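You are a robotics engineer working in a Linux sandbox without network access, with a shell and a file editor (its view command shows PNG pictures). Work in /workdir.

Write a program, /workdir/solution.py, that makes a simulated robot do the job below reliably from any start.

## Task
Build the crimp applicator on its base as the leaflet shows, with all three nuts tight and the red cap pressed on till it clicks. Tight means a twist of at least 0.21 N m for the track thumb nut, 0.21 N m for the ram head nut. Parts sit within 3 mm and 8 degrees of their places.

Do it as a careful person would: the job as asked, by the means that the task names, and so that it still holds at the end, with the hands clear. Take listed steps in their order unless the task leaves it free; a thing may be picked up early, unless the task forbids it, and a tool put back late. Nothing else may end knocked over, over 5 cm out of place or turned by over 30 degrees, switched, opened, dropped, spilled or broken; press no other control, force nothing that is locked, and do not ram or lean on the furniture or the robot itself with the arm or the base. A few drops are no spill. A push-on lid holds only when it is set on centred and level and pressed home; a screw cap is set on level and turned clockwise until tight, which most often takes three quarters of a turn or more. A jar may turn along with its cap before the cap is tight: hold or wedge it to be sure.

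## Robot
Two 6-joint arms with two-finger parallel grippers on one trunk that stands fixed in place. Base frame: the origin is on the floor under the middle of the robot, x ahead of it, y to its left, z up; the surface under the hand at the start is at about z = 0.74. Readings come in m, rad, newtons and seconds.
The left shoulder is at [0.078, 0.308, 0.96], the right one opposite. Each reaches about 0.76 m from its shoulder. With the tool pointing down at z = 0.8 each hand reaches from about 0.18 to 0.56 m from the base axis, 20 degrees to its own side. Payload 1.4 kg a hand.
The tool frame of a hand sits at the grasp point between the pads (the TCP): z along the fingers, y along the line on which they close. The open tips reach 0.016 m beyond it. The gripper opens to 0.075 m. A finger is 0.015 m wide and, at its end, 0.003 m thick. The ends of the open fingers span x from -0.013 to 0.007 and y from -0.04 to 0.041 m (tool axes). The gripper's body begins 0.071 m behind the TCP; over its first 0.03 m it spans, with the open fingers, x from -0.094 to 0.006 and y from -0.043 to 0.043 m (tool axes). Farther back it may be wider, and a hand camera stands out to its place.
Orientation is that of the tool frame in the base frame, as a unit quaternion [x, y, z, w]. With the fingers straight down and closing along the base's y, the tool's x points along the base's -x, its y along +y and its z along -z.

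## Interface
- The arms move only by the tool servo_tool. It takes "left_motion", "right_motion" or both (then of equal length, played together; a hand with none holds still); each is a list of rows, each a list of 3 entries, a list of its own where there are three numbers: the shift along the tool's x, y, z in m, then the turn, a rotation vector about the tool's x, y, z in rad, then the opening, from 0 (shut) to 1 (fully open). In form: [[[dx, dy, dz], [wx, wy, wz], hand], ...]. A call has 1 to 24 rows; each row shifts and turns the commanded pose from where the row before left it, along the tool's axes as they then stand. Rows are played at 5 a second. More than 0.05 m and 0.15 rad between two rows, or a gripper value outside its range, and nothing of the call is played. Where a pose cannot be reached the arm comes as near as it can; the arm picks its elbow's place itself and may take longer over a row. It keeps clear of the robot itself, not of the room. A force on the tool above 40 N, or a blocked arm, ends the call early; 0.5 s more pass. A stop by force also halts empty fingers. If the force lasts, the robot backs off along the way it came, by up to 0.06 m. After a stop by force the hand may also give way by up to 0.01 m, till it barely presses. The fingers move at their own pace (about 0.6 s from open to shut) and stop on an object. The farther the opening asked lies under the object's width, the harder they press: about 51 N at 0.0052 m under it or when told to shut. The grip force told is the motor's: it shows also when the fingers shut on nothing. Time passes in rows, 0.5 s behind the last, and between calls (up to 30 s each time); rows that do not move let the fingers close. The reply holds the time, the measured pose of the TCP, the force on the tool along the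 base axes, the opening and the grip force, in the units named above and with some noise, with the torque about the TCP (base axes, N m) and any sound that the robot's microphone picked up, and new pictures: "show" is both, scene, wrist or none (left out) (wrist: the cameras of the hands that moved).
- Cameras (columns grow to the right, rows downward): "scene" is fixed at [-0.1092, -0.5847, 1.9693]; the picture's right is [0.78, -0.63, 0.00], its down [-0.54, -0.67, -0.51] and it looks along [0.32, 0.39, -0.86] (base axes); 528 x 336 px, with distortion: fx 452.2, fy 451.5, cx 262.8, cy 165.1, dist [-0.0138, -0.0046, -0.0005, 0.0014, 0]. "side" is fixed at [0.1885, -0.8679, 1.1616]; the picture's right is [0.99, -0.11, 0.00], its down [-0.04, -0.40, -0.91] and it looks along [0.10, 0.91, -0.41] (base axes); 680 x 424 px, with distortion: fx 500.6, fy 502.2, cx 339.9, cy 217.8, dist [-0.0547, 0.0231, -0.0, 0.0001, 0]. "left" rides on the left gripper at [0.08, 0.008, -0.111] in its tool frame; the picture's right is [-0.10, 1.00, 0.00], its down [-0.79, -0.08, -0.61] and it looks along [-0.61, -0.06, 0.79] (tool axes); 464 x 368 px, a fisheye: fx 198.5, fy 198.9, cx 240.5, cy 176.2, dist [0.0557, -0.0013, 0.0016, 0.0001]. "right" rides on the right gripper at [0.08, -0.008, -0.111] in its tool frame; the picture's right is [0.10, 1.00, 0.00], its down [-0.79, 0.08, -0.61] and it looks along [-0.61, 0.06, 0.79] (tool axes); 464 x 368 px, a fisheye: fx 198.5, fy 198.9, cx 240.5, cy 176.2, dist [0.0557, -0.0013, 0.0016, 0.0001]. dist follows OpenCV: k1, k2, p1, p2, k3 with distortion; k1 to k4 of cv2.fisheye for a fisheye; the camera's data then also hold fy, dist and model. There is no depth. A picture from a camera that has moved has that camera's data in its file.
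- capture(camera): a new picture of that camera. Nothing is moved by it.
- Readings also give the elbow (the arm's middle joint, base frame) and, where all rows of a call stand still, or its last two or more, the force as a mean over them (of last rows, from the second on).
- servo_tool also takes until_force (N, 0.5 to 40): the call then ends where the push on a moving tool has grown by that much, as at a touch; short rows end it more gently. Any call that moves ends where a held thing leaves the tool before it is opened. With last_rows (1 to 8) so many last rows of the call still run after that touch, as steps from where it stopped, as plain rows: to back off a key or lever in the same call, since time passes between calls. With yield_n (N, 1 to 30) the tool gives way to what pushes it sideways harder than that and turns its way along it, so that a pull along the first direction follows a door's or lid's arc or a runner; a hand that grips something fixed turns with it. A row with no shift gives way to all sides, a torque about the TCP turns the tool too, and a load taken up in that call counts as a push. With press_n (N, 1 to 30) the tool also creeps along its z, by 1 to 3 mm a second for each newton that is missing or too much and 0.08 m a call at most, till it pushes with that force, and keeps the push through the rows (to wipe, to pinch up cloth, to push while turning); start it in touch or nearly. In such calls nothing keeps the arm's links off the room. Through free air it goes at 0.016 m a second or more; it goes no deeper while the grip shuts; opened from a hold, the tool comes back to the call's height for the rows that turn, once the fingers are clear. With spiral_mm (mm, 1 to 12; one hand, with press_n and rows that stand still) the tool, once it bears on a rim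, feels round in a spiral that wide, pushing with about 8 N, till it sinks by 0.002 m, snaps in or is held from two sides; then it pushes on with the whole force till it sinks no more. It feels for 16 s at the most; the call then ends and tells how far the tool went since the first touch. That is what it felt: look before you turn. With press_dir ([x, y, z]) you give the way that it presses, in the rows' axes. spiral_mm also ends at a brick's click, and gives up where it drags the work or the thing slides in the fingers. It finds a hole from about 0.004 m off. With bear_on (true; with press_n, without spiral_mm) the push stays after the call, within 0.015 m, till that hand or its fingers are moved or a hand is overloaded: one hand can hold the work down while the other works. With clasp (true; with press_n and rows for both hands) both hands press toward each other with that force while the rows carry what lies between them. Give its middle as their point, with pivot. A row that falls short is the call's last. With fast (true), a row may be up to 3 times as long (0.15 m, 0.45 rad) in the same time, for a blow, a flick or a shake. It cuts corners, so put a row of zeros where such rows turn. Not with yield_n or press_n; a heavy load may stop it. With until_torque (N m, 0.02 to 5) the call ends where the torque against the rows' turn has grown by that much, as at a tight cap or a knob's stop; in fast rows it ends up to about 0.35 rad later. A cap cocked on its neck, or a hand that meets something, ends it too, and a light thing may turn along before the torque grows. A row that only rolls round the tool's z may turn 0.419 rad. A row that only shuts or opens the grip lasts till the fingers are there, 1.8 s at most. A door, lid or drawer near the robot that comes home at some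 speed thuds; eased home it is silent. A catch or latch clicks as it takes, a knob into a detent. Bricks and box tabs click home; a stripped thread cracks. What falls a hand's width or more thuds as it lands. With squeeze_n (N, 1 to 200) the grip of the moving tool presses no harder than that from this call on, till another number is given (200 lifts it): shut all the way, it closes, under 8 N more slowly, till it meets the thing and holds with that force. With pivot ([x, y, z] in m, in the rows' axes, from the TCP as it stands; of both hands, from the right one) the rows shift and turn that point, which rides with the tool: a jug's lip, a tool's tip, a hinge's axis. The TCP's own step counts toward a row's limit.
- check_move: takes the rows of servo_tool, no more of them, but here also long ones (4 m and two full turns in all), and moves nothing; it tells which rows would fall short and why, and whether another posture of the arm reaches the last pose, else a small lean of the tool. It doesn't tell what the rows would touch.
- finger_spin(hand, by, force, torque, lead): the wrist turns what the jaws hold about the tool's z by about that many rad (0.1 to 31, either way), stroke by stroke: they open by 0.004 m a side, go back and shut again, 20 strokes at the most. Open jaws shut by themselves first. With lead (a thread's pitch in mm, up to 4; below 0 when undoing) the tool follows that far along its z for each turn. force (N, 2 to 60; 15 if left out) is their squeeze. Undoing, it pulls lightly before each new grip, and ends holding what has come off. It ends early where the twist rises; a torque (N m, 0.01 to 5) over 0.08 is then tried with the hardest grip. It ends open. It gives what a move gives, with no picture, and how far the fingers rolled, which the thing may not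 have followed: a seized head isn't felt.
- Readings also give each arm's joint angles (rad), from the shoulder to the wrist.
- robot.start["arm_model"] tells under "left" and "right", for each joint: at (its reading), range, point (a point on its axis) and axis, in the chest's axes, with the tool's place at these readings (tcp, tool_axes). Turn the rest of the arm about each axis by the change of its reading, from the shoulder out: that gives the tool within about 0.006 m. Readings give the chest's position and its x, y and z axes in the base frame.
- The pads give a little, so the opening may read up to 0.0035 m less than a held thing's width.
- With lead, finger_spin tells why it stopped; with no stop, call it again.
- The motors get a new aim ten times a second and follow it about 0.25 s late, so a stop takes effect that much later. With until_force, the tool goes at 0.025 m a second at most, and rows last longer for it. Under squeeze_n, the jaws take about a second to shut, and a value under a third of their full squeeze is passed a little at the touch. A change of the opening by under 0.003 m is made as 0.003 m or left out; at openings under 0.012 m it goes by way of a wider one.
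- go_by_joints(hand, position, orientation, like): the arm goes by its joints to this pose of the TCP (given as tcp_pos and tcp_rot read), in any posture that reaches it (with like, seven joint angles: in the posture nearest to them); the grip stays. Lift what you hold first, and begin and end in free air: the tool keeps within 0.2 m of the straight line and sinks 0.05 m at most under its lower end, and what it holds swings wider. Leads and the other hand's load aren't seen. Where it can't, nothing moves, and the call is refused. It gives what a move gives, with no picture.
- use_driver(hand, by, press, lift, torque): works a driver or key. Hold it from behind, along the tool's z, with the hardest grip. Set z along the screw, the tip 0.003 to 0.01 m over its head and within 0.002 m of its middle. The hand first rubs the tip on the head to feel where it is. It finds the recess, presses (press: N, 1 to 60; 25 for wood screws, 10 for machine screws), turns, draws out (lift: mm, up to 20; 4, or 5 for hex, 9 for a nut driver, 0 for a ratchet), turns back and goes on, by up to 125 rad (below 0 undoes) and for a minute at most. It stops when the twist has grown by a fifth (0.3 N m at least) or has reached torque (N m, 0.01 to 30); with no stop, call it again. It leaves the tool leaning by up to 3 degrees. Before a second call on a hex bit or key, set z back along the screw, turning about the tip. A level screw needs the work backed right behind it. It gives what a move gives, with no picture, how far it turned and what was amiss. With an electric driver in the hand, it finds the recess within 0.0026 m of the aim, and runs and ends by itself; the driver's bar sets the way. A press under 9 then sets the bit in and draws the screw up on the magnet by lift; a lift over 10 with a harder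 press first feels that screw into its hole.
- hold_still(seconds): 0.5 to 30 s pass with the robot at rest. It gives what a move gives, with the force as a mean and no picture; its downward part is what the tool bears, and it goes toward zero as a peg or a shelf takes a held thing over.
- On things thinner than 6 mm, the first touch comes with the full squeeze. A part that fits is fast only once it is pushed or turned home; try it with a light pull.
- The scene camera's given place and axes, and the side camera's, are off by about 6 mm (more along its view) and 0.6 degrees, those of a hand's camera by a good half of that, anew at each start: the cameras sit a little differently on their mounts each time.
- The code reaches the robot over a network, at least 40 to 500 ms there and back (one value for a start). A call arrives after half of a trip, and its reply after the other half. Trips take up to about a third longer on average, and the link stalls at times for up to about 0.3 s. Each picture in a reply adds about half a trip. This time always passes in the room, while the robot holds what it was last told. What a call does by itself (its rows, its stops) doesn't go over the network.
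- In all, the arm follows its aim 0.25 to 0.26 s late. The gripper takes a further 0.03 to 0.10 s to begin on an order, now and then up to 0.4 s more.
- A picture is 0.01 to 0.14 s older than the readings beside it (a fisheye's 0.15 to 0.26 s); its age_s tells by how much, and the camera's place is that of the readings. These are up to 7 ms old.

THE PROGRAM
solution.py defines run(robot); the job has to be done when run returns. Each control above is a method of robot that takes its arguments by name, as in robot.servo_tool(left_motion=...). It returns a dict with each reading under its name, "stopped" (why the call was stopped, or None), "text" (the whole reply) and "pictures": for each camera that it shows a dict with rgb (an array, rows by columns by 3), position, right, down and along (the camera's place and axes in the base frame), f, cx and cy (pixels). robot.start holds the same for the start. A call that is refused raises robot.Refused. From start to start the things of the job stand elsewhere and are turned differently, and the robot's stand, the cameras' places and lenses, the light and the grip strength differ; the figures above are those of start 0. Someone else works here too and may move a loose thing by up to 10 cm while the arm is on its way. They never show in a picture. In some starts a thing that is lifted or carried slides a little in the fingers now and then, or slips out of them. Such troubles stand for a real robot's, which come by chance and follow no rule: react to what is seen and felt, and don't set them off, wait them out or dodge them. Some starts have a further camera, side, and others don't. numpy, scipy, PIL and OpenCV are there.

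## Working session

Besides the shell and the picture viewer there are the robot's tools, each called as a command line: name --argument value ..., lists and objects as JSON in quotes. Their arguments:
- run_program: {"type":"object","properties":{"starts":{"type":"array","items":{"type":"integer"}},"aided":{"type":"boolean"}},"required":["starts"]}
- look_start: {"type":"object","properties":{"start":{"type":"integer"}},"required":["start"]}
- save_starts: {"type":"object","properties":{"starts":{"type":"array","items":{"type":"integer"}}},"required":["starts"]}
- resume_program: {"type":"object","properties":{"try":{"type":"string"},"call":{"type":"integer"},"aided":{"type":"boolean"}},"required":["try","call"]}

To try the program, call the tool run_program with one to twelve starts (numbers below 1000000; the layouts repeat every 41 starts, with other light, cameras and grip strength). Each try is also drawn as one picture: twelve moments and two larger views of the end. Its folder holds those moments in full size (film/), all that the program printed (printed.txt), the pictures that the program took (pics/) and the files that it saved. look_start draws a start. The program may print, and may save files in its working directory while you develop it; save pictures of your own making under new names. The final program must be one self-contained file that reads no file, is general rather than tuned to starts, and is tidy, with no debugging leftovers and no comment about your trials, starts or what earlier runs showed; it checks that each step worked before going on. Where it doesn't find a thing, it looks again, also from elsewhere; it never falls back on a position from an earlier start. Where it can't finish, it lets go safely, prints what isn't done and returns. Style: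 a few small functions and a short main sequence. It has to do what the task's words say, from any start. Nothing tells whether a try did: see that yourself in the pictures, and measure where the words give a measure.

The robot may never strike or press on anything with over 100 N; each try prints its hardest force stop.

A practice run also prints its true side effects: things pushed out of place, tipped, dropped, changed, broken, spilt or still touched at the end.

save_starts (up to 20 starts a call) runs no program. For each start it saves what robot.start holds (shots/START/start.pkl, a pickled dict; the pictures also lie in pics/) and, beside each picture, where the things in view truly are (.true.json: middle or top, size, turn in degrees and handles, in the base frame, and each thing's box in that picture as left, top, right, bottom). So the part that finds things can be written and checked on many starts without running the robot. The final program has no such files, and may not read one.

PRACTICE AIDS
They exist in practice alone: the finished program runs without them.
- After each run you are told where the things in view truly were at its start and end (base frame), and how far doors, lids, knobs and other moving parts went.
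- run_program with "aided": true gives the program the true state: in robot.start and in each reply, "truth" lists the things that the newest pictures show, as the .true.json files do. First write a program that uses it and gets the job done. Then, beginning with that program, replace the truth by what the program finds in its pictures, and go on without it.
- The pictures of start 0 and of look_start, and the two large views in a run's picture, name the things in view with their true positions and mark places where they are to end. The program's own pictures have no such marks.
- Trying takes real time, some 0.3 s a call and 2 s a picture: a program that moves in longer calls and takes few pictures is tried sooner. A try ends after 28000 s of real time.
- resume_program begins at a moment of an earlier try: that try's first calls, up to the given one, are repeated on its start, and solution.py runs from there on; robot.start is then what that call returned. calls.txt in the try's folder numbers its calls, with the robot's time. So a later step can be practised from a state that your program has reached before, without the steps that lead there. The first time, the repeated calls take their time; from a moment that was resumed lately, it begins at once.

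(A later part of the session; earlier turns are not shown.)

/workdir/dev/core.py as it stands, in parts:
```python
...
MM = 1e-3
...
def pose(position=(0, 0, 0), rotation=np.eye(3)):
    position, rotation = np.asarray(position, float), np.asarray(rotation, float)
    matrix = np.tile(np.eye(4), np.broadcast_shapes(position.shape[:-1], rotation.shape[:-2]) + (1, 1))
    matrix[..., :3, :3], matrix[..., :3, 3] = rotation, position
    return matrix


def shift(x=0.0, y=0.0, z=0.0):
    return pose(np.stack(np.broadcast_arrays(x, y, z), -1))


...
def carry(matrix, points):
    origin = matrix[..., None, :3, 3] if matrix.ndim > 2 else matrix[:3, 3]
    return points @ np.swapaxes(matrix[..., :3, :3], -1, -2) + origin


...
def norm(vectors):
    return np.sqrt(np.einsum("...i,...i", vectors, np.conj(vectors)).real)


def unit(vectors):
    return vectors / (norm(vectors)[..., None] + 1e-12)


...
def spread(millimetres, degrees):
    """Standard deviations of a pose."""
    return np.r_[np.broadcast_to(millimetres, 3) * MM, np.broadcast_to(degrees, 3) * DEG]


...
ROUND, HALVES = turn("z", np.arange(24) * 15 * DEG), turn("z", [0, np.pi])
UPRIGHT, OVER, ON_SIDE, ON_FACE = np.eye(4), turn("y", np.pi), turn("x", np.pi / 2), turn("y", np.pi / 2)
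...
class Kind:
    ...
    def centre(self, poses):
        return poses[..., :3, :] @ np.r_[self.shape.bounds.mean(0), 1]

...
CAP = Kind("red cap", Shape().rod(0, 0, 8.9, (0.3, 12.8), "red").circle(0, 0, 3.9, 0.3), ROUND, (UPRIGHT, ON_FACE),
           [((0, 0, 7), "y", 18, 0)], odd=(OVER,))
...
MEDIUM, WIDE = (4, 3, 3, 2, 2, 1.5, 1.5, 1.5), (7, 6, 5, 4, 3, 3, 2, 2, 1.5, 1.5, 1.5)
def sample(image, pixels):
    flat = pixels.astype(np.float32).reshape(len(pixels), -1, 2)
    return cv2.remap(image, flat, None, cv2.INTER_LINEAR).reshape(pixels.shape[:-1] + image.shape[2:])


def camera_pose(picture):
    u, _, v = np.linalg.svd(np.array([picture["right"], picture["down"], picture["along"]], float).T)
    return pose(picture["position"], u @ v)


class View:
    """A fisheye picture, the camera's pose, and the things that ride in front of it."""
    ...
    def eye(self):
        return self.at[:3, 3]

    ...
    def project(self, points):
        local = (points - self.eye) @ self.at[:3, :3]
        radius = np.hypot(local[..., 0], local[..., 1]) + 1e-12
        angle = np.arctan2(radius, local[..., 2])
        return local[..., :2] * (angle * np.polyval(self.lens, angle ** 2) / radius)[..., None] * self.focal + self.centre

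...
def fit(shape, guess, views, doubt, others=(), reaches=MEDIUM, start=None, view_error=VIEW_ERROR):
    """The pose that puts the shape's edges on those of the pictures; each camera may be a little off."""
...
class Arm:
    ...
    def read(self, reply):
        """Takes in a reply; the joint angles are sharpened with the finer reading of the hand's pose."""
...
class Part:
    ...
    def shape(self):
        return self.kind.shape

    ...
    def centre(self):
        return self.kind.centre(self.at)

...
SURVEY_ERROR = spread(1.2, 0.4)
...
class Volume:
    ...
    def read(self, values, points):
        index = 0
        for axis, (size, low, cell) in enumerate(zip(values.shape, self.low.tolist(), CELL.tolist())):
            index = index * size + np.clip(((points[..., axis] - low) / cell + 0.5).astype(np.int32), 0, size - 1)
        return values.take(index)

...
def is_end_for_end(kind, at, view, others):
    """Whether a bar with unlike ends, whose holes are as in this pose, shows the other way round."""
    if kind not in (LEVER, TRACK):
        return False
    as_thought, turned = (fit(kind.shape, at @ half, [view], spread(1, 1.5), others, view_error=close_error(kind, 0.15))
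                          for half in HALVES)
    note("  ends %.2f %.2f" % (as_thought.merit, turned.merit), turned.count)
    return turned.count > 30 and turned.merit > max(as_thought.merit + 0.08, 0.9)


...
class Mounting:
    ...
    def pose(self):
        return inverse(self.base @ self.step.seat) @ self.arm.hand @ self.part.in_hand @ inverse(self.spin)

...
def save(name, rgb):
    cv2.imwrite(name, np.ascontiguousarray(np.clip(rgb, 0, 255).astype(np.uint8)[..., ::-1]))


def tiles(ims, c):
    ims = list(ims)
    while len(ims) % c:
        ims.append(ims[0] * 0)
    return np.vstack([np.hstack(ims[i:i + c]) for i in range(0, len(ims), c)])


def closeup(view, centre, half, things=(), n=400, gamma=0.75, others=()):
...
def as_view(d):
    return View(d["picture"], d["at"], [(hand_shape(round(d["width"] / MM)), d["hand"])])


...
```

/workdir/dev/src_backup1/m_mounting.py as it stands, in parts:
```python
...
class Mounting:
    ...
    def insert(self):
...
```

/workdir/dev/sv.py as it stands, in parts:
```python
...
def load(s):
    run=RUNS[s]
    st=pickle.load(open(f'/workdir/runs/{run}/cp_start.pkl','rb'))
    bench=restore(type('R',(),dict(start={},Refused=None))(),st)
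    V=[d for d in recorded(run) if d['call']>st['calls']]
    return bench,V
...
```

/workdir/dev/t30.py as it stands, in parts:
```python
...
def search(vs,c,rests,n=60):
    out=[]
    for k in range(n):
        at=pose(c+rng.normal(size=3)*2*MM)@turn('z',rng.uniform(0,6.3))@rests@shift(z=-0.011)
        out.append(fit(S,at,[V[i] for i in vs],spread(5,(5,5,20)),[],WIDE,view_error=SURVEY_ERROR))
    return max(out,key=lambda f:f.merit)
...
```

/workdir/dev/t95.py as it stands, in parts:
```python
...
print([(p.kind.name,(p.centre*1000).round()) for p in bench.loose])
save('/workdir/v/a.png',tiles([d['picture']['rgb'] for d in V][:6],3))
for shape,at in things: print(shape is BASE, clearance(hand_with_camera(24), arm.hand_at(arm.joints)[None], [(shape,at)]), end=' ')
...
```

```bash
cd /workdir && cat src/d_vision.py; sed -n 1,249p src/h_finding.py
```

```text
# ---------------------------------------------------------------- pictures and edge fitting

VIEW_ERROR = spread(0.3, 0.1)
PIXEL_ERROR = 0.6
MEDIUM, WIDE = (4, 3, 3, 2, 2, 1.5, 1.5, 1.5), (7, 6, 5, 4, 3, 3, 2, 2, 1.5, 1.5, 1.5)


def sample(image, pixels):
    flat = pixels.astype(np.float32).reshape(len(pixels), -1, 2)
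    return cv2.remap(image, flat, None, cv2.INTER_LINEAR).reshape(pixels.shape[:-1] + image.shape[2:])


def camera_pose(picture):
    u, _, v = np.linalg.svd(np.array([picture["right"], picture["down"], picture["along"]], float).T)
    return pose(picture["position"], u @ v)


class View:
    """A fisheye picture, the camera's pose, and the things that ride in front of it."""

    def __init__(self, picture, at, riders=()):
        self.image = cv2.GaussianBlur(picture["rgb"].astype(np.float32), (0, 0), 0.6)
        self.focal, self.centre = np.array([picture["f"], picture["fy"]]), np.array([picture["cx"], picture["cy"]])
        self.lens = np.r_[np.ravel(picture["dist"])[::-1], 1]
        self.at, self.riders = at, list(riders)

    @property
    def eye(self):
        return self.at[:3, 3]

    def moved(self, at, riders=()):
        view = copy.copy(self)
        view.at, view.riders = at, list(riders)
        return view

    def project(self, points):
        local = (points - self.eye) @ self.at[:3, :3]
        radius = np.hypot(local[..., 0], local[..., 1]) + 1e-12
        angle = np.arctan2(radius, local[..., 2])
        return local[..., :2] * (angle * np.polyval(self.lens, angle ** 2) / radius)[..., None] * self.focal + self.centre

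    def rays(self, pixels):
        offsets, angles = (pixels - self.centre) / self.focal, np.linspace(0, 1.6, 200)
        angle = np.interp(norm(offsets), angles * np.polyval(self.lens, angles ** 2), angles)[..., None]
        return np.concatenate([unit(offsets) * np.sin(angle), np.cos(angle)], -1) @ self.at[:3, :3].T

    def depths(self, things):
        """For each pixel, how far it is to the nearest of the things or riders; 0 outside the picture."""
        pixels = np.dstack(np.meshgrid(*[np.arange(0.5, size, 2) for size in self.image.shape[1::-1]]))
        rays, depths = self.rays(pixels), self.within(pixels) * np.float32(1)
        for shape, at in [*things, *self.riders]:
            for planes, corners in zip(shape.planes @ inverse(at), shape.corners):
                ways = unit(carry(at, corners) - self.eye)
                middle = unit(ways.mean(0))
                some = rays @ middle > (ways @ middle).min() - 0.02
                entries = ray_entries(self.eye, self.eye + rays[some], planes[None], -1.5 * MM)[0]
                depths[some] = np.minimum(depths[some], entries)
        return cv2.erode(cv2.resize(depths, None, fx=2, fy=2, interpolation=cv2.INTER_NEAREST), np.ones((3, 3)))

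    def within(self, pixels, rim=4):
        size = np.array(self.image.shape[1::-1]) - 1
        return (norm(pixels - self.centre) < 1.1 * self.focal[0] - rim) & ((pixels > rim) & (pixels < size - rim)).all(-1)

    def visible(self, shape, at, others=()):
        """The shape's edge points and tangents that this view shows, in the shape's frame."""
        points, tangents = shape.outline(carry(inverse(at), self.eye))
        placed = carry(at, points)
        shown = self.within(self.project(placed))
        shown &= np.abs(np.sum(tangents @ at[:3, :3].T * unit(placed - self.eye), 1)) < 0.95
        shown[shown] = ~hidden(self.eye, placed[shown], placed_planes([(shape, at)]))
        others = [thing for thing in others if self.may_hide(thing, shape, at)]
        riders = [thing for thing in self.riders if thing[0] is not shape]
        for things, slack in ((others, 0.25 * MM), (riders, -0.4 * MM)):
            shown[shown] = ~hidden(self.eye, placed[shown], placed_planes(things), slack)
        return points[shown], tangents[shown]

    def may_hide(self, thing, shape, at):
        rays = [carry(place, each.bounds.mean(0)) - self.eye for each, place in (thing, (shape, at))]
        radii = [norm(np.ptp(each.bounds, axis=0)) / 2 for each in (thing[0], shape)]
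        return angle_between(*rays) < np.arcsin(np.minimum(radii / norm(np.array(rays)), 1)).sum()

    def edge_frames(self, points, tangents):
        pixels = self.project(points)
        along = unit(self.project(points + 1e-4 * tangents) - pixels)
        return pixels, along, np.c_[-along[:, 1], along[:, 0]]

    def match(self, points, tangents, reach):
        """For each edge point: its pixel, normal, the way to the picture's edge along it, and a weight."""
        pixels, along, normals = self.edge_frames(points, tangents)
        offsets = np.arange(-np.ceil(2 * reach) - 2, np.ceil(2 * reach) + 2.1) / 2
        grid = (pixels[:, None, None] + offsets[:, None, None] * normals[:, None, None]
                + np.array([-1.0, 0, 1])[:, None] * along[:, None, None])
        profile = sample(self.image, grid).mean(2)
        slope, offsets = norm(profile[:, 2:] - profile[:, :-2]) / np.sqrt(3), offsets[1:-1]
        inner = slope[:, 1:-1]
        merit = ((inner >= slope[:, 2:]) & (inner > slope[:, :-2])) * np.minimum(inner, 12 + 0.2 * inner)
        merit = merit * np.exp(-0.5 * (offsets[1:-1] / (0.7 * reach)) ** 2)
        rows, best = np.arange(len(points)), merit.argmax(1) + 1
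        before, peak, after = slope[rows, best - 1], slope[rows, best], slope[rows, best + 1]
        found = merit.max(1) > 0
        ways = found * (offsets[best] + 0.25 * (before - after) / np.minimum(before - 2 * peak + after, -1e-6))
        return pixels, normals, ways, found * peak ** 2 / (peak ** 2 + 36) / (1 + (ways / (0.25 * reach)) ** 2)

    def agreement(self, points, tangents):
        """For each edge point: from -1 to 1, how well the picture's shades run along the edge, however faint."""
        pixels, along, normals = self.edge_frames(points, tangents)
        steps = np.array([-1.0, 0, 1])[:, None]
        grid = pixels[:, None, None] + steps[:, None] * normals[:, None, None] + steps * along[:, None, None]
        patch = sample(self.image, grid)
        across, lengthwise = (norm(np.diff(side[:, ::2], axis=1).mean((1, 2))) for side in (patch, patch.swapaxes(1, 2)))
        slope = np.hypot(across, lengthwise) + 1e-6
        return (across ** 2 - lengthwise ** 2) / (slope * (slope + 3.5))

    def pull(self, points, tangents, origin, reach):
        """The normal equations for nudging edge points onto the picture's edges, and their weights."""
        pixels, normals, ways, weights = self.match(points, tangents, reach)
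        moved = self.project(points + 1e-5 * np.eye(3)[:, None]) - pixels
        rates = np.sum(moved * normals, -1).T / 1e-5
        rates = np.c_[rates, np.cross(points - origin, rates)]
        weighted = rates.T * weights / PIXEL_ERROR ** 2
        return weighted @ rates, weighted @ ways, weights

    @cached_property
    def gradient(self):
        grey = cv2.GaussianBlur(self.image, (0, 0), 1.0).mean(2)
        return np.dstack([cv2.Sobel(grey, -1, 1, 0), cv2.Sobel(grey, -1, 0, 1)]) / 8

    def alignment(self, points, tangents, steps):
        """For each step across the picture: how well the edge points, moved by it, lie along the picture's edges."""
        pixels, along, normals = self.edge_frames(points, tangents)
        slopes = sample(self.gradient, pixels[:, None] + steps)
        across, lengthwise = (np.abs(slopes @ way[:, :, None].astype(np.float32))[..., 0] for way in (normals, along))
        return ((across - lengthwise) / (np.hypot(across, lengthwise) + 3)).mean(0)

    def slid(self, shape, at, radius, others=(), twists=(-2, 0, 2)):
        """The pose, slid and turned across the picture to where its edges agree best."""
        points, tangents = self.visible(shape, at, others)
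        if len(points) < 10:
            return at
        points, tangents = points[::1 + len(points) // 250], tangents[::1 + len(points) // 250]
        centre = carry(at, points.mean(0))
        steps = np.stack(np.meshgrid(*[np.arange(-radius, radius + 1.0)] * 2), -1).reshape(-1, 2)
        rates = (self.project(centre + 1e-4 * np.eye(3)) - self.project(centre)).T / 1e-4
        choices = []
        for twist in twists:
            turned = nudged(pose(centre), np.r_[0, 0, 0, unit(centre - self.eye) * twist * DEG]) @ pose(-centre) @ at
            scores = self.alignment(carry(turned, points), tangents @ turned[:3, :3].T, steps)
            choices.append((scores.max(), pose(np.linalg.pinv(rates) @ steps[scores.argmax()]) @ turned))
        return max(choices, key=lambda choice: choice[0])[1]


@dataclass
class Fit:
    at: np.ndarray
    information: np.ndarray
    support: float   # how sharply the pictures show the edges in their places, from 0 to 1
    likeness: float  # how well the edges run as those of the pictures do, up to 1
    count: int

    @property
    def merit(self):
        return self.support + self.likeness


def fit(shape, guess, views, doubt, others=(), reaches=MEDIUM, start=None, view_error=VIEW_ERROR):
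    """The pose that puts the shape's edges on those of the pictures; each camera may be a little off."""
    prior = np.diag(doubt ** -2.0) if doubt.ndim == 1 else doubt
    at = guess if start is None else start
    seen_at, edges = [at] * len(views), [None] * len(views)
    for number, reach in enumerate(reaches):
        total, pull, parts, weights = np.zeros((6, 6)), prior @ gap(guess, at), {}, [np.zeros(0)]
        for i, view in enumerate(views):
            if number % 3 == 0:
                edges[i] = view.visible(shape, seen_at[i], others)
            points, tangents = edges[i]
            if len(points) > 3:
                stiffness, force, weight = view.pull(carry(seen_at[i], points), tangents @ seen_at[i][:3, :3].T,
                                                     seen_at[i][:3, 3], reach)
                steps = swayed(at, view.at, view_error)
                error = steps @ steps.T
                give, apart = inverse(np.eye(6) + stiffness @ error), gap(seen_at[i], at)
                total += give @ stiffness
                pull += give @ (force + stiffness @ apart)
                parts[i] = error @ give, stiffness, force + stiffness @ apart
                weights.append(weight)
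        step = np.linalg.solve(total + prior, pull)
        at = nudged(at, step)
        seen_at = [nudged(at, parts[i][0] @ (parts[i][2] - parts[i][1] @ step)) if i in parts else at
                   for i in range(len(views))]
    weights = np.concatenate(weights)
    likeness = sum(views[i].agreement(carry(seen_at[i], edges[i][0]), edges[i][1] @ seen_at[i][:3, :3].T).sum()
                   for i in parts)
    return Fit(at, total, *np.array([weights.sum(), likeness]) / max(len(weights), 1), len(weights))


def best_fit(shape, guess, views, steps, others, tries=6, view_error=VIEW_ERROR):
    """The best of several fits that start round about the guess, which may be off by the given steps."""
    prior, starts = inverse(steps @ steps.T), np.random.default_rng(0).normal(size=(tries, 6)) @ steps.T
    starts[0] = 0
    fits = [fit(shape, guess, views, prior, others, MEDIUM, nudged(guess, start), view_error) for start in starts]
    return max(fits, key=lambda found: found.support - 0.004 * gap(found.at, guess) @ prior @ gap(found.at, guess))


# ---------------------------------------------------------------- finding the boards and the loose parts

SURVEY_ERROR = spread(1.2, 0.4)
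CELL = np.array([1.6, 1.6, 3.0]) * MM
# Colours beside the boards', as logarithms of red to green, blue to green and green; and how far they stray.
SHADES = np.array([(1, -1, 0), (0, -1, 1), (0, 1, 0)], np.float32).T
TABLE_SHADE = np.array([-0.09, 0.07, -0.24])
COLOURS = {"gold": ((0.19, -0.8, -0.1), (0.1, 0.35, 0.8)), "orange": ((0.44, -0.48, -0.4), (0.15, 0.2, 0.7)),
           "red": ((0.95, 0.05, -0.9), (0.35, 0.18, 0.7)), "black": ((0.02, 0, -1.1), (0.07, 0.07, 0.42)),
           "silver": ((-0.013, 0.04, 0), (0.03, 0.022, 0.55))}


def find_board(views, board, usual, others):
    low, high = usual[:2, 3] - 0.27, usual[:2, 3] + 0.27
    fits = [fit(board, guess, views, spread((8, 8, 0.1), (0.05, 0.05, 3)), others, WIDE, view_error=SURVEY_ERROR)
            for guess in patches(views, board, (1, 0, 0), low, high)[:3]]
    return max(fits, key=lambda found: found.support)


def floor_heights(bench, points):
    """How high over the table the boards, the base's plate or the applicator's broad tops are under these points."""
    heights = np.zeros(points.shape[:-1])
    for shape, at in bench.floor()[1:] + bench.applicator():
        local = carry(inverse(at), points)[..., :2]
        broad = [corners for corners in shape.corners if np.ptp(corners, axis=0)[:2].min() > 15 * MM]
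        for low, high in ((corners.min(0), corners.max(0)) for corners in broad):
            top = at[2, 3] + high[2] - TABLE_Z
            over = ((local > low[:2]) & (local < high[:2])).all(-1) & ((points[..., 2] > TABLE_Z + top) | (top < 19 * MM))
            heights = np.maximum(heights, over * top)
    return heights


class Evidence:
    """A view with, for each pixel, how far it sees and how like each of the colours it is."""

    def __init__(self, bench, view, screens):
        self.view, self.depths = view, view.depths(screens)
        shades = np.log(cv2.GaussianBlur(view.image, (0, 0), 0.7) + 3) @ SHADES
        shades -= self.colour_cast(bench, shades)
        likenesses = [np.exp(-0.5 * norm((shades - mean) / stray) ** 3) for mean, stray in COLOURS.values()]
        self.colours = np.rint(255 * np.dstack(likenesses)).astype(np.uint8)

    def colour_cast(self, bench, shades):
        spots = carry(bench.first_base, np.mgrid[-0.21:0.15:0.008, -0.44:0.44:0.008, 0:1].reshape(3, -1).T)
        heights = floor_heights(bench, spots)
        pixels, weights = self.weigh((spots + heights[:, None] * UP)[None])
        seen = (weights[0] > 0.2 * weights.max()) & (heights < 10 * MM)
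        return np.median(sample(shades, pixels)[0][seen] - (heights[seen, None] == 0) * TABLE_SHADE, 0) if seen.any() else 0

    def weigh(self, points):
        pixels, distances = self.view.project(points), norm(points - self.view.eye)
        return pixels, (sample(self.depths, pixels) > distances) * np.minimum(0.3 / distances, 1.3) ** 3


class Volume:
    """What the views agree on at each point of a box over the table: colours and level edges."""

    def __init__(self, bench, evidence, low, high, top=0.0):
        self.low, size = low, np.ceil((high - low) / CELL).astype(int)
        self.spots = low + np.moveaxis(np.indices((*size[:2], 1)), 0, -1)[:, :, 0] * CELL
        self.floor = TABLE_Z + floor_heights(bench, self.spots + top * UP)
        self.edges, colours = np.zeros(size, np.complex64), np.zeros((len(COLOURS), *size), np.uint8)
        for layer in range(size[2]):
            self.edges[..., layer], colours[..., layer] = self.layer(evidence, self.spots + layer * CELL * UP)
        self.colours = dict(zip(COLOURS, colours))

    def layer(self, evidence, points):
        edges, weights = np.zeros(points.shape[:2], np.complex64), np.full(points.shape[:2], 0.5, np.float32)
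        colours = np.zeros((*points.shape[:2], len(COLOURS)), np.float32)
        for each in evidence:
            ends = np.maximum((each.view.eye - self.low + [[-0.3], [0.3]]) / CELL, 0).astype(int)
            window = slice(*ends[:, 0]), slice(*ends[:, 1])
            if points[window].size:
                pixels, weight = each.weigh(points[window])
                weight, flat = cv2.erode(weight.astype(np.float32), np.ones((3, 3))), sample(each.view.image, pixels)
                slopes = (cv2.Sobel(flat, -1, 0, 1) + 1j * cv2.Sobel(flat, -1, 1, 0)) / 8
                strength = norm(slopes) + 1e-3
                edges[window] -= weight * (slopes ** 2).sum(-1) / (strength * (strength + 12))
                colours[window] += weight[..., None] * sample(each.colours, pixels)
                weights[window] += weight
        edges /= weights
        return edges - gaussian_filter(edges, 3), np.rint(np.moveaxis(colours, -1, 0) / weights)

    def read(self, values, points):
        index = 0
        for axis, (size, low, cell) in enumerate(zip(values.shape, self.low.tolist(), CELL.tolist())):
            index = index * size + np.clip(((points[..., axis] - low) / cell + 0.5).astype(np.int32), 0, size - 1)
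        return values.take(index)

    def merits(self, look, poses):
        """How well each pose explains the pictures: the colour inside the part but not round it, and its edges."""
        merits = []
        for some in np.array_split(poses.astype(np.float32), 1 + len(poses) // 1000):
            ways = (some[:, 0, :3] - 1j * some[:, 1, :3]) @ look.tangents.T
            edges = (self.read(self.edges, carry(some, look.edges)) * ways ** 2).real.mean(1)
            merits.append(self.read(self.colours[look.colour], carry(some, look.points)) @ look.signs / 255 + 1.5 * edges)
        return np.concatenate(merits)

    def dropped(self, look, poses):
        """The poses, lowered or raised till the part touches what is under it."""
        feet = carry(poses, look.feet)
        return raised(poses, (self.read(self.floor, feet) - feet[..., 2]).max(1))


@dataclass
class Look:
    """How a part shows from above, as points in its own frame."""
    colour: str
    points: np.ndarray  # just inside and just outside it
    signs: np.ndarray
    edges: np.ndarray
    tangents: np.ndarray
    feet: np.ndarray


@lru_cache(None)
def look_of(kind, way):
    """The look of a part that lies in one of its ways, or, with None, of what stands out of its holder."""
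    shape, rng = kind.shape, np.random.default_rng(0)
    up = (UPRIGHT if way is None else kind.ways[way])[2, :3]
    bottom, sky = (shape.vertices @ up).min(), shape.bounds.mean(0) + up
    standing = way is None or kind.stands(way)
    low, high = (0.45 * shape.bounds[1, 2], 1) if standing else (bottom + 2 * MM, bottom + 45 * MM)
    points = rng.uniform(shape.bounds[0] - 5 * MM, shape.bounds[1] + 5 * MM, (20000, 3))
    points = points[(points @ up > low) & (points @ up < high)]
    coloured = itertools.compress(shape.planes, shape.colours)
    depths = np.min([(points @ planes[:, :3].T + planes[:, 3]).max(1) for planes in coloured], 0)
    inside = points[(depths < -0.7 * MM) & (depths > -3 * MM)][:70]
    outside = points[(depths > 2 * MM) & (depths < 4.5 * MM) & ~hidden(sky, points, shape.planes)][:80]
    edges, tangents = shape.outline(sky)
    shown = ~hidden(sky, edges, shape.planes) & (np.abs(tangents @ up) < 0.7) & (edges @ up > low) & (edges @ up < high)
    shown = rng.permutation(np.flatnonzero(shown))[:70]
    feet = shape.probes[np.argsort(shape.probes @ up)[:len(shape.probes) // 2]]
    signs = np.r_[np.full(len(inside), 1 / len(inside)), np.full(len(outside), -1 / len(outside))]
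    arrays = np.vstack([inside, outside]), signs, edges[shown], tangents[shown], feet[::1 + len(feet) // 60]
    return Look(shape.colours[0], *[array.astype(np.float32) for array in arrays])


def rough_poses(volume, kind, way, allowed, count):
    """The best level poses of a part that lies so, well apart from each other."""
    look, lying = look_of(kind, way), kind.resting(np.zeros(3), kind.ways[way])
    stride, low, high = (1, 0.037, 0.08) if kind.stands(way) else (1 + int(kind.size / 0.035), -0.003, 0.033)
    heights = volume.low[2] + CELL[2] * np.arange(volume.edges.shape[2]) - volume.floor[..., None]
    inside = carry(lying, look.points[look.signs > 0])
    heart = inside[norm(inside - inside.mean(0)).argmin()] * [1, 1, 0]
    coloured = allowed & ((volume.colours[look.colour] > 90) & (heights > low) & (heights < high)).any(2)
    spots = volume.spots[::stride, ::stride][coloured[::stride, ::stride]]
    merits, poses = [], []
    for yaw in [0] if kind.is_round and abs(lying[2, 2]) > 0.9 else np.arange(0, 360, 22.5 / stride ** 0.8) * DEG:
        level = pose(spots) @ turn("z", yaw) @ pose(-heart) @ lying
        level = raised(level, volume.read(volume.floor, kind.centre(level)) - TABLE_Z)
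        worths = volume.merits(look, level)
        best = np.argsort(-worths)[:800]
        poses.append(level[best])
        merits.append(worths[best])
    poses, chosen = np.vstack(poses)[np.argsort(-np.concatenate(merits))], []
    marks = kind.centre(poses) if kind.size < 0.07 else carry(poses, kind.shape.bounds).reshape(-1, 6) / 2
    while len(poses) and len(chosen) < count:
        chosen.append(poses[0])
        apart = norm(marks - marks[0]) > 12 * MM
        poses, marks = poses[apart], marks[apart]
    return chosen


def polished(volume, kind, way, at):
    """The merit of the best pose round about, in which the part may also lean, and that pose."""
    look, rng, middle = look_of(kind, way), np.random.default_rng(0), pose(kind.shape.bounds.mean(0))
    across, brood, rounds, shrink = (3.5, 30, 8, 0.8) if kind is RAM else (2.5, 12, 5, 0.7)
    doubt = spread((across, across, 0), np.array([1, 1, 0.7]) * min(18, 1.0 / kind.size))
    steps = rng.normal(size=(42 * brood, 6)) * doubt
    for number in range(rounds):
        steps[30::3, 3:5] = 0
        leaning = nudged(nudged(at @ middle, steps * [1, 1, 1, 0, 0, 1]), steps * [0, 0, 0, 1, 1, 0])
        poses = volume.dropped(look, leaning @ inverse(middle))
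        merits = volume.merits(look, poses)
        best = np.argsort(15 * kind.centre(poses)[:, 2] - merits)[:25]
        steps = np.tile(steps[best], (brood, 1))
        steps[25:] += rng.normal(size=steps[25:].shape) * doubt * 0.5 * shrink ** number
    return merits[best[0]], poses[best[0]]


def candidates(bench, evidence, volume, kind, allowed, count):
    """Merits and poses in which the views may show a part of this kind."""
    found = [polished(volume, kind, way, at) for way in range(len(kind.ways))
             for at in rough_poses(volume, kind, way, allowed, count * (1 + (kind is RAM)))]
    home = bench.boards[1] @ HOMES[kind] if kind in HOMES else None
    if home is not None and volume.read(allowed, kind.centre(home)):
        corners = carry(home, kind.shape.vertices)
        tall = Volume(bench, evidence, corners.min(0) - 15 * MM, corners.max(0) + 15 * MM)
        about = nudged(home, np.random.default_rng(0).normal(size=(200, 6)) * spread((1.5, 1.5, 0.5), 0.5))
        found.append((tall.merits(look_of(kind, None), about).max() + 0.15, home))
    return found


def hypotheses(bench, views, parts, radius, count, top=0.0):
    """Merits, kinds and poses for the parts, within the radius of where they were thought to be, on tops so high at most."""
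    screens = bench.applicator() + [(HOLDERS, bench.boards[1])] + bench.lying(parts)
    evidence = [Evidence(bench, view, screens) for view in views]
    centres, margin = np.array([part.centre for part in parts]), radius + max(part.kind.size for part in parts) / 2 + 8 * MM
    height = 0.084 if any(part.kind.stands(-1) for part in parts) else 0.054
    table = bench.first_base[:3, 3] + [(-0.29, -0.64, 0), (0.2, 0.62, height + top)]
    volume = Volume(bench, evidence, *np.clip([centres.min(0) - margin - UP, centres.max(0) + margin + UP], *table), top)
    local, found = carry(inverse(bench.first_base), volume.spots), []
    for kind in dict.fromkeys(part.kind for part in parts):
        ways = np.min([norm((volume.spots - part.centre)[..., :2]) for part in parts if part.kind is kind], 0)
        allowed = (ways < radius + kind.size / 8) & (local[..., 0] > -0.258) & (local[..., 0] < 0.165) & (local[..., 1] > -0.53)
        for merit, at in candidates(bench, evidence, volume, kind, allowed, count):
            others = [thing for thing in screens if thing[0] is not HOLDERS or not bench.at_home(kind, at)]
            if merit > 0.25 and not any(clash((kind.shape, at), thing, bool(top) or thing[0] is BASE) for thing in others):
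                found.append((merit, kind, at))
    return sorted(found, key=lambda each: -each[0])


def clash(first, second, may_stack=False):
    """Whether much of one thing would be inside the other, or just over or under it."""
    lifts = (0,) if may_stack else (-7, 0, 7)
    for (shape, at), (other, other_at) in ((first, second), (second, first)):
        points = carry(at, shape.filling)
        depths = [other.distances(carry(inverse(other_at), points + lift * MM * UP)) for lift in lifts]
        if np.mean(np.min(depths, 0) < -0.5 * MM) > 0.25:
            return True
    return False


def locate(bench, views, parts, radius):
    """Gives the parts the places that together explain the views best, and their merits; 0 where there is none."""
    found = hypotheses(bench, views, parts, radius, 5) if parts else []
    for part in parts:
        part.merit = 0
    if not found:
        return
    _, kinds, poses = zip(*found)
    rows = [[each is kind for each in kinds] for kind in set(kinds)]
    limits = [sum(part.kind is kind for part in parts) for kind in set(kinds)]
    for i, j in itertools.combinations(range(len(found)), 2):
        near = norm(kinds[i].centre(poses[i]) - kinds[j].centre(poses[j])) < (kinds[i].size + kinds[j].size) / 2
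        if near and clash((kinds[i].shape, poses[i]), (kinds[j].shape, poses[j])):
            rows.append(np.isin(np.arange(len(found)), (i, j)))
            limits.append(1)
    worths = np.array([merit ** 2 * kind.size ** 0.5 * 0.65 ** bench.times_missed(kind, at) for merit, kind, at in found])
    choice = milp(-worths, integrality=np.ones(len(found)), bounds=(0, 1), constraints=(np.array(rows, float), 0, limits))
    for merit, kind, at in itertools.compress(found, choice.x > 0.5):
        unplaced = [part for part in parts if part.kind is kind and not part.merit]
        part = min(unplaced, key=lambda part: norm(part.centre - kind.centre(at)))
        part.at, part.merit = at, merit
        part.rivals = [(worth, there) for worth, other, there in found
                       if other is kind and there is not at and norm(kind.centre(there) - part.centre) < kind.size / 2][:5]
```

```bash
cd /workdir && cat dev/main.py | head -120; cat dev/t37.py | head -60; cat dev/ed.py; grep -h "examined red cap" runs/06[0-9]_*/log.txt runs/070_*/log.txt | wc -l; ls runs | wc -l; du -sh runs; df -h . | tail -1
```

```text
def run(robot):
    robot = Counted(robot)
    pickle.dump(robot.start.get("truth"), open("truth.pkl", "wb"))
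    arms = [Arm(robot, "left"), Arm(robot, "right")]
    bench = Bench(arms, calibrate(arms))
    checkpoint("start", bench)
    work(bench)


def work(bench, last=20):
    try:
        for number, step in enumerate(STEPS[:last]):
            if step not in bench.seated:
                carry_out(bench, step)
                checkpoint(str(number), bench)
        print("done")
    except Trouble as trouble:
        print("NOT DONE", trouble)
    leave(bench)
    note("END")
import sys; sys.path.insert(0,'/workdir/dev')
import core
from core import *
class Rb: start=pickle.load(open('/workdir/shots/37/start.pkl','rb')); Refused=Exception
def cps(run): return {l.split()[2]:int(l.split()[3]) for l in open(f'/workdir/runs/{run}/log.txt') if 'CHECKPOINT' in l}
def after(run,k,n):
    c=cps(run)[str(k)]; return [d for d in recorded(run) if d['call']>c][:n]
if __name__=='__main__':
    run='045_start26'; bench=restore(Rb,f'runs/{run}/cp_18.pkl'); part=bench.loose[0]
    R=after(run,18,17); views=[as_view(d) for d in R[:2]]
    t=time.time(); f,level=recognise(bench,part,views); print(time.time()-t,f.support,f.likeness,level,carry(inverse(bench.base),part.kind.centre(f.at)))
    ims=[closeup(v,part.kind.centre(f.at),0.03,[(part.shape,f.at)],300) for v in views]
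    locate(bench,[as_view(d) for d in R[3:]],[part],0.34); note_parts(bench)
    part.at,part.level=f.at,level
    try: plan(bench,part,STEPS[19])
    except Trouble as e: print(e)
    save('v/a.png',np.hstack(ims))
    for run,k in (('045_start30',2),('045_start33',1)):
        bench=restore(Rb,f'runs/{run}/cp_{k}.pkl'); step=STEPS[k+1]; part=[p for p in bench.loose if p.kind is step.kind][0]
        views=[as_view(d) for d in after(run,k,2)]
        f,level=recognise(bench,part,views); part.at,part.level=f.at,level
        t=time.time(); plan(bench,part,step); print(time.time()-t)
def sub(path, old, new, count=1):
    path='/workdir/src/'+path+'.py' if '/' not in path else path
    s=open(path).read()
    assert old in s, (path, old[:80])
    open(path,'w').write(s.replace(old,new,count))
def cut(path, start, end, new):
    path='/workdir/src/'+path+'.py' if '/' not in path else path
    s=open(path).read()
    i=s.index(start); j=len(s) if end is None else s.index(end,i)
    open(path,'w').write(s[:i]+new+s[j:])
77
242
21G	runs
/dev/vda        252G   23G   59G  28% /
```

```bash
cd /workdir && cat build.py; ls dev/*.py | head -5 >/dev/null; grep -n "def show" -A32 dev/core.py; grep -n "def recorded" -A14 dev/core.py; grep -n "def as_view" -A10 dev/core.py; grep -n "def closeup" -A20 dev/core.py; grep -h "examined red cap" -B1 runs/070_*/log.txt | head -20
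```

```text
import sys,glob
parts=sorted(glob.glob('/workdir/src/[a-y]_*.py'))
text=''.join(open(p).read() for p in parts)
main=sys.argv[1] if len(sys.argv)>1 else None
dev=open('/workdir/dev/devtools.py').read()
open('/workdir/dev/core.py','w').write(text+dev)
if main: open('/workdir/solution.py','w').write(text+dev+open(main).read())
2606:def shows_slot(view, base, step):
2607-    """Whether the view shows those edges of the ram that a part in this step's seat would hide."""
2608-    ram = base @ RAM_STEP.seat
2609-    points, tangents = view.visible(RAM.shape, ram)
2610-    points, tangents = carry(ram, points), tangents @ ram[:3, :3].T
2611-    behind = hidden(view.eye, points, placed_planes([(step.kind.shape, base @ step.seat)]), 1 * MM)
2612-    note("  slot", behind.sum(), behind.any() and view.agreement(points[behind], tangents[behind]).mean().round(2))
2613-    return behind.sum() > 8 and view.agreement(points[behind], tangents[behind]).mean() > 0.55
2614-
2615-
2616-def seat_fits(bench, step, view, rise):
2617-    """The part's fits in the view: so far over its seat, and at steps higher up on its pins or in its slot."""
2618-    base = stud_base(bench, step, view)
2619-    seat, doubt = raised(base @ step.seat, rise), spread((0.4, 0.4, 0.8), 1.5)
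2620-    others = [(shape, base @ inverse(bench.base) @ at) for shape, at in bench.applicator(step)]
2621-    fits = [fit(step.kind.shape, raised(seat, height * MM), [view], doubt, others, (3, 2, 2, 1.5, 1.5))
2622-            for height in (0, *np.arange(5, step.entry - step.place[2] + 4, 2.5))]
2623-    if step.entry == RAM_TOP and shows_slot(view, base, step):
2624-        fits[0].likeness = 0
2625-    note("  seat", fits[0].count, mmdeg(gap(fits[0].at, seat)), "like %.2f" % fits[0].likeness, np.array([each.support for each in fits]))
2626-    show(view, step.kind.shape, fits[0].at)
2627-    return fits
2628-
2629-
2630-def unseat(bench, step, at):
2631-    bench.seated.remove(step)
2632-    bench.loose.append(Part(step.kind, at, 0.3, level=False, fell=at))
2633-
2634-
2635-def check_seat(bench, arm, step, felt_home, rise=0.0):
2636-    """Makes sure by the camera that the part sits in its place; if it does not, it counts as loose again."""
2637-    centre, views, fits = step.kind.centre(bench.base @ step.seat), [], []
2638-    for number in range(4):
--
2972:def show(view, shape, at, more=(), half=None):
2973-    half = half or max(0.03, 0.6 * norm(np.ptp(shape.bounds, axis=0)))
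2974-    IMS.append(closeup(view, carry(at, shape.bounds.mean(0)), half, [(shape, at), *more], 240))
2975-    if "runs" in os.getcwd():
2976-        save("sheet%d.png" % ((len(IMS) - 1) // 24), tiles(IMS[(len(IMS) - 1) // 24 * 24:], 6))
2977-
2978-
2979-def record(arm, reply):
2980-    arm.truth = reply.get("truth")
2981-    if "runs" in os.getcwd() and hasattr(arm.robot, "calls"):
2982-        picture = dict(reply["pictures"][arm.side])
2983-        picture["rgb"] = cv2.imencode(".png", picture["rgb"])[1]
2984-        with open("views.pkl", "ab") as f:
2985-            pickle.dump(dict(call=arm.robot.calls, side=arm.side, picture=picture, at=arm.hand @ arm.mount, hand=arm.hand, width=arm.width, truth=reply.get("truth"),
2986-                             load=arm.load and (arm.load.kind.name, arm.load.in_hand)), f)
2987-
2988-
2989-def recorded(run):
2990-    out = []
2991-    with open(f"/workdir/runs/{run}/views.pkl", "rb") as f:
2992-        while True:
2993-            try:
2994-                d = pickle.load(f)
2995-            except EOFError:
2996-                return out
2997-            d["picture"]["rgb"] = cv2.imdecode(d["picture"]["rgb"], 1)
2998-            out.append(d)
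2999-
3000-
3001-def as_view(d):
3002-    return View(d["picture"], d["at"], [(hand_shape(round(d["width"] / MM)), d["hand"])])
3003-
3004-
2989:def recorded(run):
2990-    out = []
2991-    with open(f"/workdir/runs/{run}/views.pkl", "rb") as f:
2992-        while True:
2993-            try:
2994-                d = pickle.load(f)
2995-            except EOFError:
2996-                return out
2997-            d["picture"]["rgb"] = cv2.imdecode(d["picture"]["rgb"], 1)
2998-            out.append(d)
2999-
3000-
3001-def as_view(d):
3002-    return View(d["picture"], d["at"], [(hand_shape(round(d["width"] / MM)), d["hand"])])
3003-
3001:def as_view(d):
3002-    return View(d["picture"], d["at"], [(hand_shape(round(d["width"] / MM)), d["hand"])])
3003-
3004-
3005-def held_truth(arm, base):
3006-    truth, kind = getattr(arm, "truth", None) or [], arm.load.kind
3007-    tb = [t for t in truth if "base" in t["name"]]
3008-    same = [t for t in truth if kind.name.split()[-1] in t["name"] and kind.name.split()[0] in t["name"]]
3009-    if tb and same:
3010-        tb = shift(*tb[0]["centre"][:2], TABLE_Z) @ turn("z", (tb[0]["yaw"] + 90) * DEG)
3011-        mine = kind.centre(inverse(base) @ arm.hand @ arm.load.in_hand)
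2892:def closeup(view, centre, half, things=(), n=400, gamma=0.75, others=()):
2893-    d = unit(np.asarray(centre) - view.eye)
2894-    u = unit(np.cross(d, UP if abs(d[2]) < 0.98 else (1, 0, 0))); v = np.cross(d, u)
2895-    g = np.linspace(-half, half, n)
2896-    m = view.project(centre + g[None, :, None] * u + g[:, None, None] * v).astype(np.float32)
2897-    im = cv2.remap(view.image, m, None, cv2.INTER_CUBIC)
2898-    im = (255 * (np.clip(im, 0, 255) / 255) ** gamma).astype(np.uint8)
2899-    for k, (shape, at) in enumerate(things):
2900-        P = carry(at, view.visible(shape, at, [t for j, t in enumerate(things) if j != k] + list(others))[0]) - view.eye
2901-        P = P[P @ d > 0.01]
2902-        P = P / (P @ d)[:, None] * norm(centre - view.eye)
2903-        for q in (np.c_[P @ u, P @ v] + half) / (2 * half) * (n - 1):
2904-            if np.abs(q).max() < 2000:
2905-                cv2.circle(im, (int(q[0] * 16), int(q[1] * 16)), 13, ((0, 255, 0), (255, 0, 255), (0, 255, 255))[k % 3], -1, cv2.LINE_AA, 4)
2906-    return im
2907-
2908-
2909-class Counted:
2910-    def __init__(self, robot, first=0):
2911-        self.robot, self.calls, self.start, self.Refused, self.pics = robot, first, robot.start, robot.Refused, None
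2912-
 612   choices 26 [(2.05, 0.75, 0.85, 'L', 0), (2.05, 0.75, 0.85, 'L', 0), (2.03, 0.73, 0.85, 'L', 0), (1.91, 0.75, 0.85, 'L', 0)]
 612   examined red cap 0.75 like 0.85 112 moved 0.2 True 
--
 595   choices 26 [(2.23, 0.81, 0.92, 'L', 0), (2.23, 0.81, 0.92, 'L', 0), (2.23, 0.81, 0.92, 'L', 0), (2.08, 0.8, 0.91, 'L', 0)]
 595   examined red cap 0.81 like 0.92 110 moved 0.4 True 
--
 618   choices 26 [(1.92, 0.69, 0.85, 'L', 0), (1.92, 0.69, 0.85, 'L', 0), (1.92, 0.68, 0.85, 'L', 0), (1.87, 0.7, 0.85, 'L', 0)]
 618   examined red cap 0.69 like 0.85 112 moved 1.1 True 
--
 617   choices 26 [(2.19, 0.78, 0.9, 'L', 0), (2.19, 0.78, 0.9, 'L', 0), (2.18, 0.79, 0.9, 'L', 0), (2.04, 0.78, 0.9, 'L', 0)]
 617   examined red cap 0.78 like 0.90 110 moved 0.7 True 
--
 690   choices 26 [(2.01, 0.68, 0.86, 'L', 0), (2.01, 0.68, 0.86, 'L', 0), (2.01, 0.68, 0.86, 'L', 0), (1.86, 0.69, 0.86, 'L', 0)]
 690   examined red cap 0.68 like 0.86 112 moved 1.4 True 
--
 652   choices 26 [(2.13, 0.75, 0.88, 'L', 0), (2.13, 0.75, 0.88, 'L', 0), (2.12, 0.75, 0.88, 'L', 0), (1.95, 0.75, 0.89, 'L', 0)]
 652   examined red cap 0.75 like 0.88 112 moved 1.4 True 
--
 704   choices 26 [(2.26, 0.83, 0.91, 'L', 0), (2.26, 0.83, 0.91, 'L', 0), (2.26, 0.83, 0.91, 'L', 0), (2.05, 0.83, 0.9, 'L', 0)]
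 704   examined red cap 0.83 like 0.91 112 moved 0.5 True 
```

```bash
cd /workdir && python build.py && cat > dev/t71.py <<'E'
import sys; sys.path.insert(0,'/workdir/dev')
from core import *
import glob, re, json
def load_some(run, calls):
    out=[]
    with open(f"/workdir/runs/{run}/views.pkl","rb") as f:
        while True:
            try: d=pickle.load(f)
            except Exception: break
            out.append(d)
    res=[]
    for c in calls:
        two=[d for d in out if d['call']<=c][-2:]
        for d in two:
            if d['picture']['rgb'].ndim<3 or d['picture']['rgb'].shape[-1]!=3: d['picture']['rgb']=cv2.imdecode(d['picture']['rgb'],1)
        res.append(two)
    return res
data=[]
for log in sorted(glob.glob('/workdir/runs/0[4-7]*/log.txt')):
    run=log.split('/')[-2]
    lines=open(log).read().splitlines()
    calls=[(int(l.split()[0]),l,lines[i-1]) for i,l in enumerate(lines) if 'examined red cap' in l]
    if not calls or not os.path.exists(f'/workdir/runs/{run}/views.pkl'): continue
    try: got=load_some(run,[c[0] for c in calls])
    except Exception as e: print(run,e); continue
    for c,two in zip(calls,got):
        m=re.search(r"'[Lf]', (\d+)\)",c[2])
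        data.append((run,c[0],m and int(m.group(1)),two))
pickle.dump(data,open('/workdir/dev/capdata.pkl','wb'))
print(len(data)); print([(r,c,t) for r,c,t,_ in data if t is None or t>10])
E
OMP_NUM_THREADS=1 python dev/t71.py; ls -la solution.py; cat runs/071_start280/pics/352_left.json
```

```text
202
[('044_start51', 408, 89), ('046_start15', 1176, 89), ('046_start15', 1208, 89), ('050_start63', 1113, 100), ('051_start65', 533, 89), ('051_start65', 558, 89), ('051_start72', 400, 89), ('052_start102', 833, 89), ('052_start102', 856, 89), ('052_start104', 623, 89), ('055_start133', 496, 90), ('055_start133', 645, 158), ('055_start133', 713, 88), ('055_start133', 786, 75), ('055_start133', 863, 89), ('055_start133', 942, 90), ('055_start133', 1020, 89), ('055_start133', 1098, 89), ('055_start133', 1113, 90), ('055_start133', 1189, 74), ('065_start220', 499, 89), ('065_start220', 526, 89), ('065_start229', 480, 89), ('065_start229', 512, 89), ('067_start239', 557, 89), ('069_start261', 840, 89), ('069_start261', 870, 89), ('070_start270', 826, 89), ('070_start270', 854, 90), ('070_start302', 826, 90), ('070_start302', 852, 90)]
-rw-r--r-- 1 agent agent 146148 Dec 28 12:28 solution.py
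{"position": [0.3802, 0.3643, 0.8372], "right": [0.9808, 0.0537, 0.1874], "down": [-0.1662, -0.2711, 0.9481], "along": [0.1018, -0.961, -0.2571], "f": 198.5, "cx": 240.5, "cy": 176.2, "fy": 198.9, "dist": [0.0557, -0.0013, 0.0016, 0.0001], "model": "fisheye", "age_s": 0.217}
```

```bash
cd /workdir && cat > dev/t72.py <<'E'
import sys; sys.path.insert(0,'/workdir/dev')
from core import *
import json
from PIL import Image
data=pickle.load(open('/workdir/dev/capdata.pkl','rb'))
def blob(view):
    im=view.image; r=(im[...,0]>1.75*im[...,1])&(im[...,0]>1.6*im[...,2])&(im[...,2]>0.75*im[...,1])&(im[...,0]>50)
    r=cv2.morphologyEx(r.astype(np.uint8),cv2.MORPH_CLOSE,np.ones((5,5)))
    n,lab,st,cen=cv2.connectedComponentsWithStats(r)
    ok=[i for i in range(1,n) if 150<st[i,4]<6000]
    if not ok: return None
    i=min(ok,key=lambda i:norm(cen[i]-view.centre)/np.sqrt(st[i,4]))
    return cen[i],st[i,4]
def posefit(views,single=False):
    bs=[blob(v) for v in views]
    if any(b is None for b in bs): return None
    rays=[v.rays(b[0]) for v,b in zip(views,bs)]
    if single:
        c=views[0].eye+rays[0]*0.0092*198.5/np.sqrt(bs[0][1]/np.pi)
    else:
        A=sum(np.eye(3)-np.outer(r,r) for r in rays); c=np.linalg.solve(A,sum((np.eye(3)-np.outer(r,r))@v.eye for r,v in zip(rays,views)))
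    fits=[]
    for o in [UPRIGHT,OVER,*(ROUND@ON_FACE)]:
        at=pose(c)@o@shift(z=-6.55*MM)
        fits.append(fit(CAP.shape,at,views,spread((4,4,4),(1.5,1.5,10)),[],WIDE,None,SURVEY_ERROR))
    return max(fits,key=lambda f:f.merit)
out=[]
for run,call,tilt,two in data:
    views=[as_view(d) for d in two]
    f=posefit(views)
    if f is None: print(run,call,'no blob'); continue
    out.append((run,call,tilt,views,f.at,f.merit))
for pair in ((352,355),(401,403),(496,499),(558,562),(621,623),(358,),(407,),(504,),(566,),(626,)):
    views=[]
    for n in pair:
        p=f'/workdir/runs/071_start280/pics/{n}_left'; j=json.load(open(p+'.json')); j['rgb']=np.asarray(Image.open(p+'.png').convert('RGB'))
        views.append(View(j,camera_pose(j)))
    for v,n in zip(views,pair):
        f=posefit([v],True)
        if f: out.append(('071_start280',n,90,[v],f.at,f.merit))
import copyreg
pickle.dump([(r,c,t,[(v.image.astype(np.float16),v.focal,v.centre,v.lens,v.at) for v in vs],at,m) for r,c,t,vs,at,m in out],open('/workdir/dev/capfits.pkl','wb'))
print(len(out))
E
time OMP_NUM_THREADS=1 python dev/t72.py
```

```text
040_start17 382 no blobTraceback (most recent call last):
    m, n = a.shape[-2:]
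    ^^^^
ValueError: not enough values to unpack (expected 2, got 0)

During handling of the above exception, another exception occurred:

Traceback (most recent call last):
  File "/workdir/dev/t72.py", line 30, in <module>
    f=posefit(views)
  File "/workdir/dev/t72.py", line 21, in posefit
    A=sum(np.eye(3)-np.outer(r,r) for r in rays); c=np.linalg.solve(A,sum((np.eye(3)-np.outer(r,r))@v.eye for r,v in zip(rays,views)))
                                                    ~~~~~~~~~~~~~~~^^^^^^^^^^^^^^^^^^^^^^^^^^^^^^^^^^^^^^^^^^^^^^^^^^^^^^^^^^^^^^^^^^^
numpy.linalg.LinAlgError: 0-dimensional array given. Array must be at least two-dimensional

real	0m4.525s
user	0m4.186s
sys	0m0.229s
```

```bash
cd /workdir && sed -i 's/^    views=\[as_view(d) for d in two\]/    if len(two)<2: continue\n    views=[as_view(d) for d in two]/' dev/t72.py && sed -i 's/^pickle.dump(\[(r,c,t.*$/pickle.dump([(r,c,t,[(np.rint(v.image).astype(np.uint8),v.focal,v.centre,v.lens,v.at) for v in vs],at,m) for r,c,t,vs,at,m in out],open("\/workdir\/dev\/capfits.pkl","wb"))/' dev/t72.py && time OMP_NUM_THREADS=1 python dev/t72.py 2>&1 | tail -30
cat > dev/t73.py <<'E'
import sys; sys.path.insert(0,'/workdir/dev')
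from core import *
F=pickle.load(open('/workdir/dev/capfits.pkl','rb'))
def mk(t):
    v=View.__new__(View); v.image=t[0].astype(np.float32); v.focal,v.centre,v.lens,v.at=t[1:]; v.riders=[]; return v
def ends(view,at):
    out=[]
    for e,(z,s) in enumerate(((0.3,-1),(12.8,1))):
        face=at@shift(z=z*MM); facing=s*face[:3,2]@unit(view.eye-face[:3,3])
        rings=carry(face,(ROUND[:,:3,0]*np.array([1.5,6.4])[:,None,None]*MM).reshape(-1,3))
        red=sample(view.image,view.project(rings)[None])[0][:,0].reshape(2,-1)
        out.append((facing,1-red[0].mean()/np.median(red[1])))
    return max(out)+(int(out[1][0]>out[0][0]),)
rows=[];ims=[]
for run,call,tilt,vs,at,m in F:
    vs=[mk(t) for t in vs]
    for v in vs:
        f,d,e=ends(v,at); rows.append((run,call,tilt,round(float(at[2,2]),2),round(float(f),2),round(float(d),2),e,round(float(m),2)))
        if tilt is None or tilt>10 or abs(d)>0.08:
            im=closeup(v,CAP.centre(at),0.016,[],130); cv2.putText(im,'%.2f %.2f'%(f,d),(2,12),0,0.42,(255,255,0),1); cv2.putText(im,'%s %d'%(run[1:3]+run[9:],call),(2,126),0,0.38,(255,255,0),1); ims.append((d,im))
up=[r for r in rows if r[2] is not None and r[2]<=10]
print(len(up),np.percentile([r[5] for r in up],[0,1,10,50,90,99,100]),np.percentile([r[4] for r in up],[0,1,10,50,90,99,100]))
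save('/workdir/v/a.png',tiles([im for _,im in sorted(ims,key=lambda x:x[0])],12))
E
OMP_NUM_THREADS=1 python dev/t73.py
```

```text
068_start248 588 no blob
068_start250 640 no blob
069_start252 627 no blob
069_start253 1133 no blob
069_start254 775 no blob
069_start255 757 no blob
069_start256 700 no blob
069_start256 720 no blob
069_start257 917 no blob
069_start258 670 no blob
069_start261 840 no blob
069_start261 870 no blob
069_start264 875 no blob
069_start285 901 no blob
069_start289 769 no blob
070_start260 612 no blob
070_start262 595 no blob
070_start263 618 no blob
070_start265 617 no blob
070_start266 690 no blob
070_start267 652 no blob
070_start268 704 no blob
070_start269 624 no blob
070_start270 826 no blob
070_start270 854 no blob
070_start271 669 no blob
070_start298 691 no blob
070_start302 826 no blob
070_start302 852 no blob
72
96 [nan nan nan nan nan nan nan] [0.05 0.37 0.52 0.75 0.95 0.99 1.  ]
real	0m30.952s
user	0m30.362s
sys	0m0.518s
/workdir/dev/t73.py:12: RuntimeWarning: invalid value encountered in scalar divide
  out.append((facing,1-red[0].mean()/np.median(red[1])))
```

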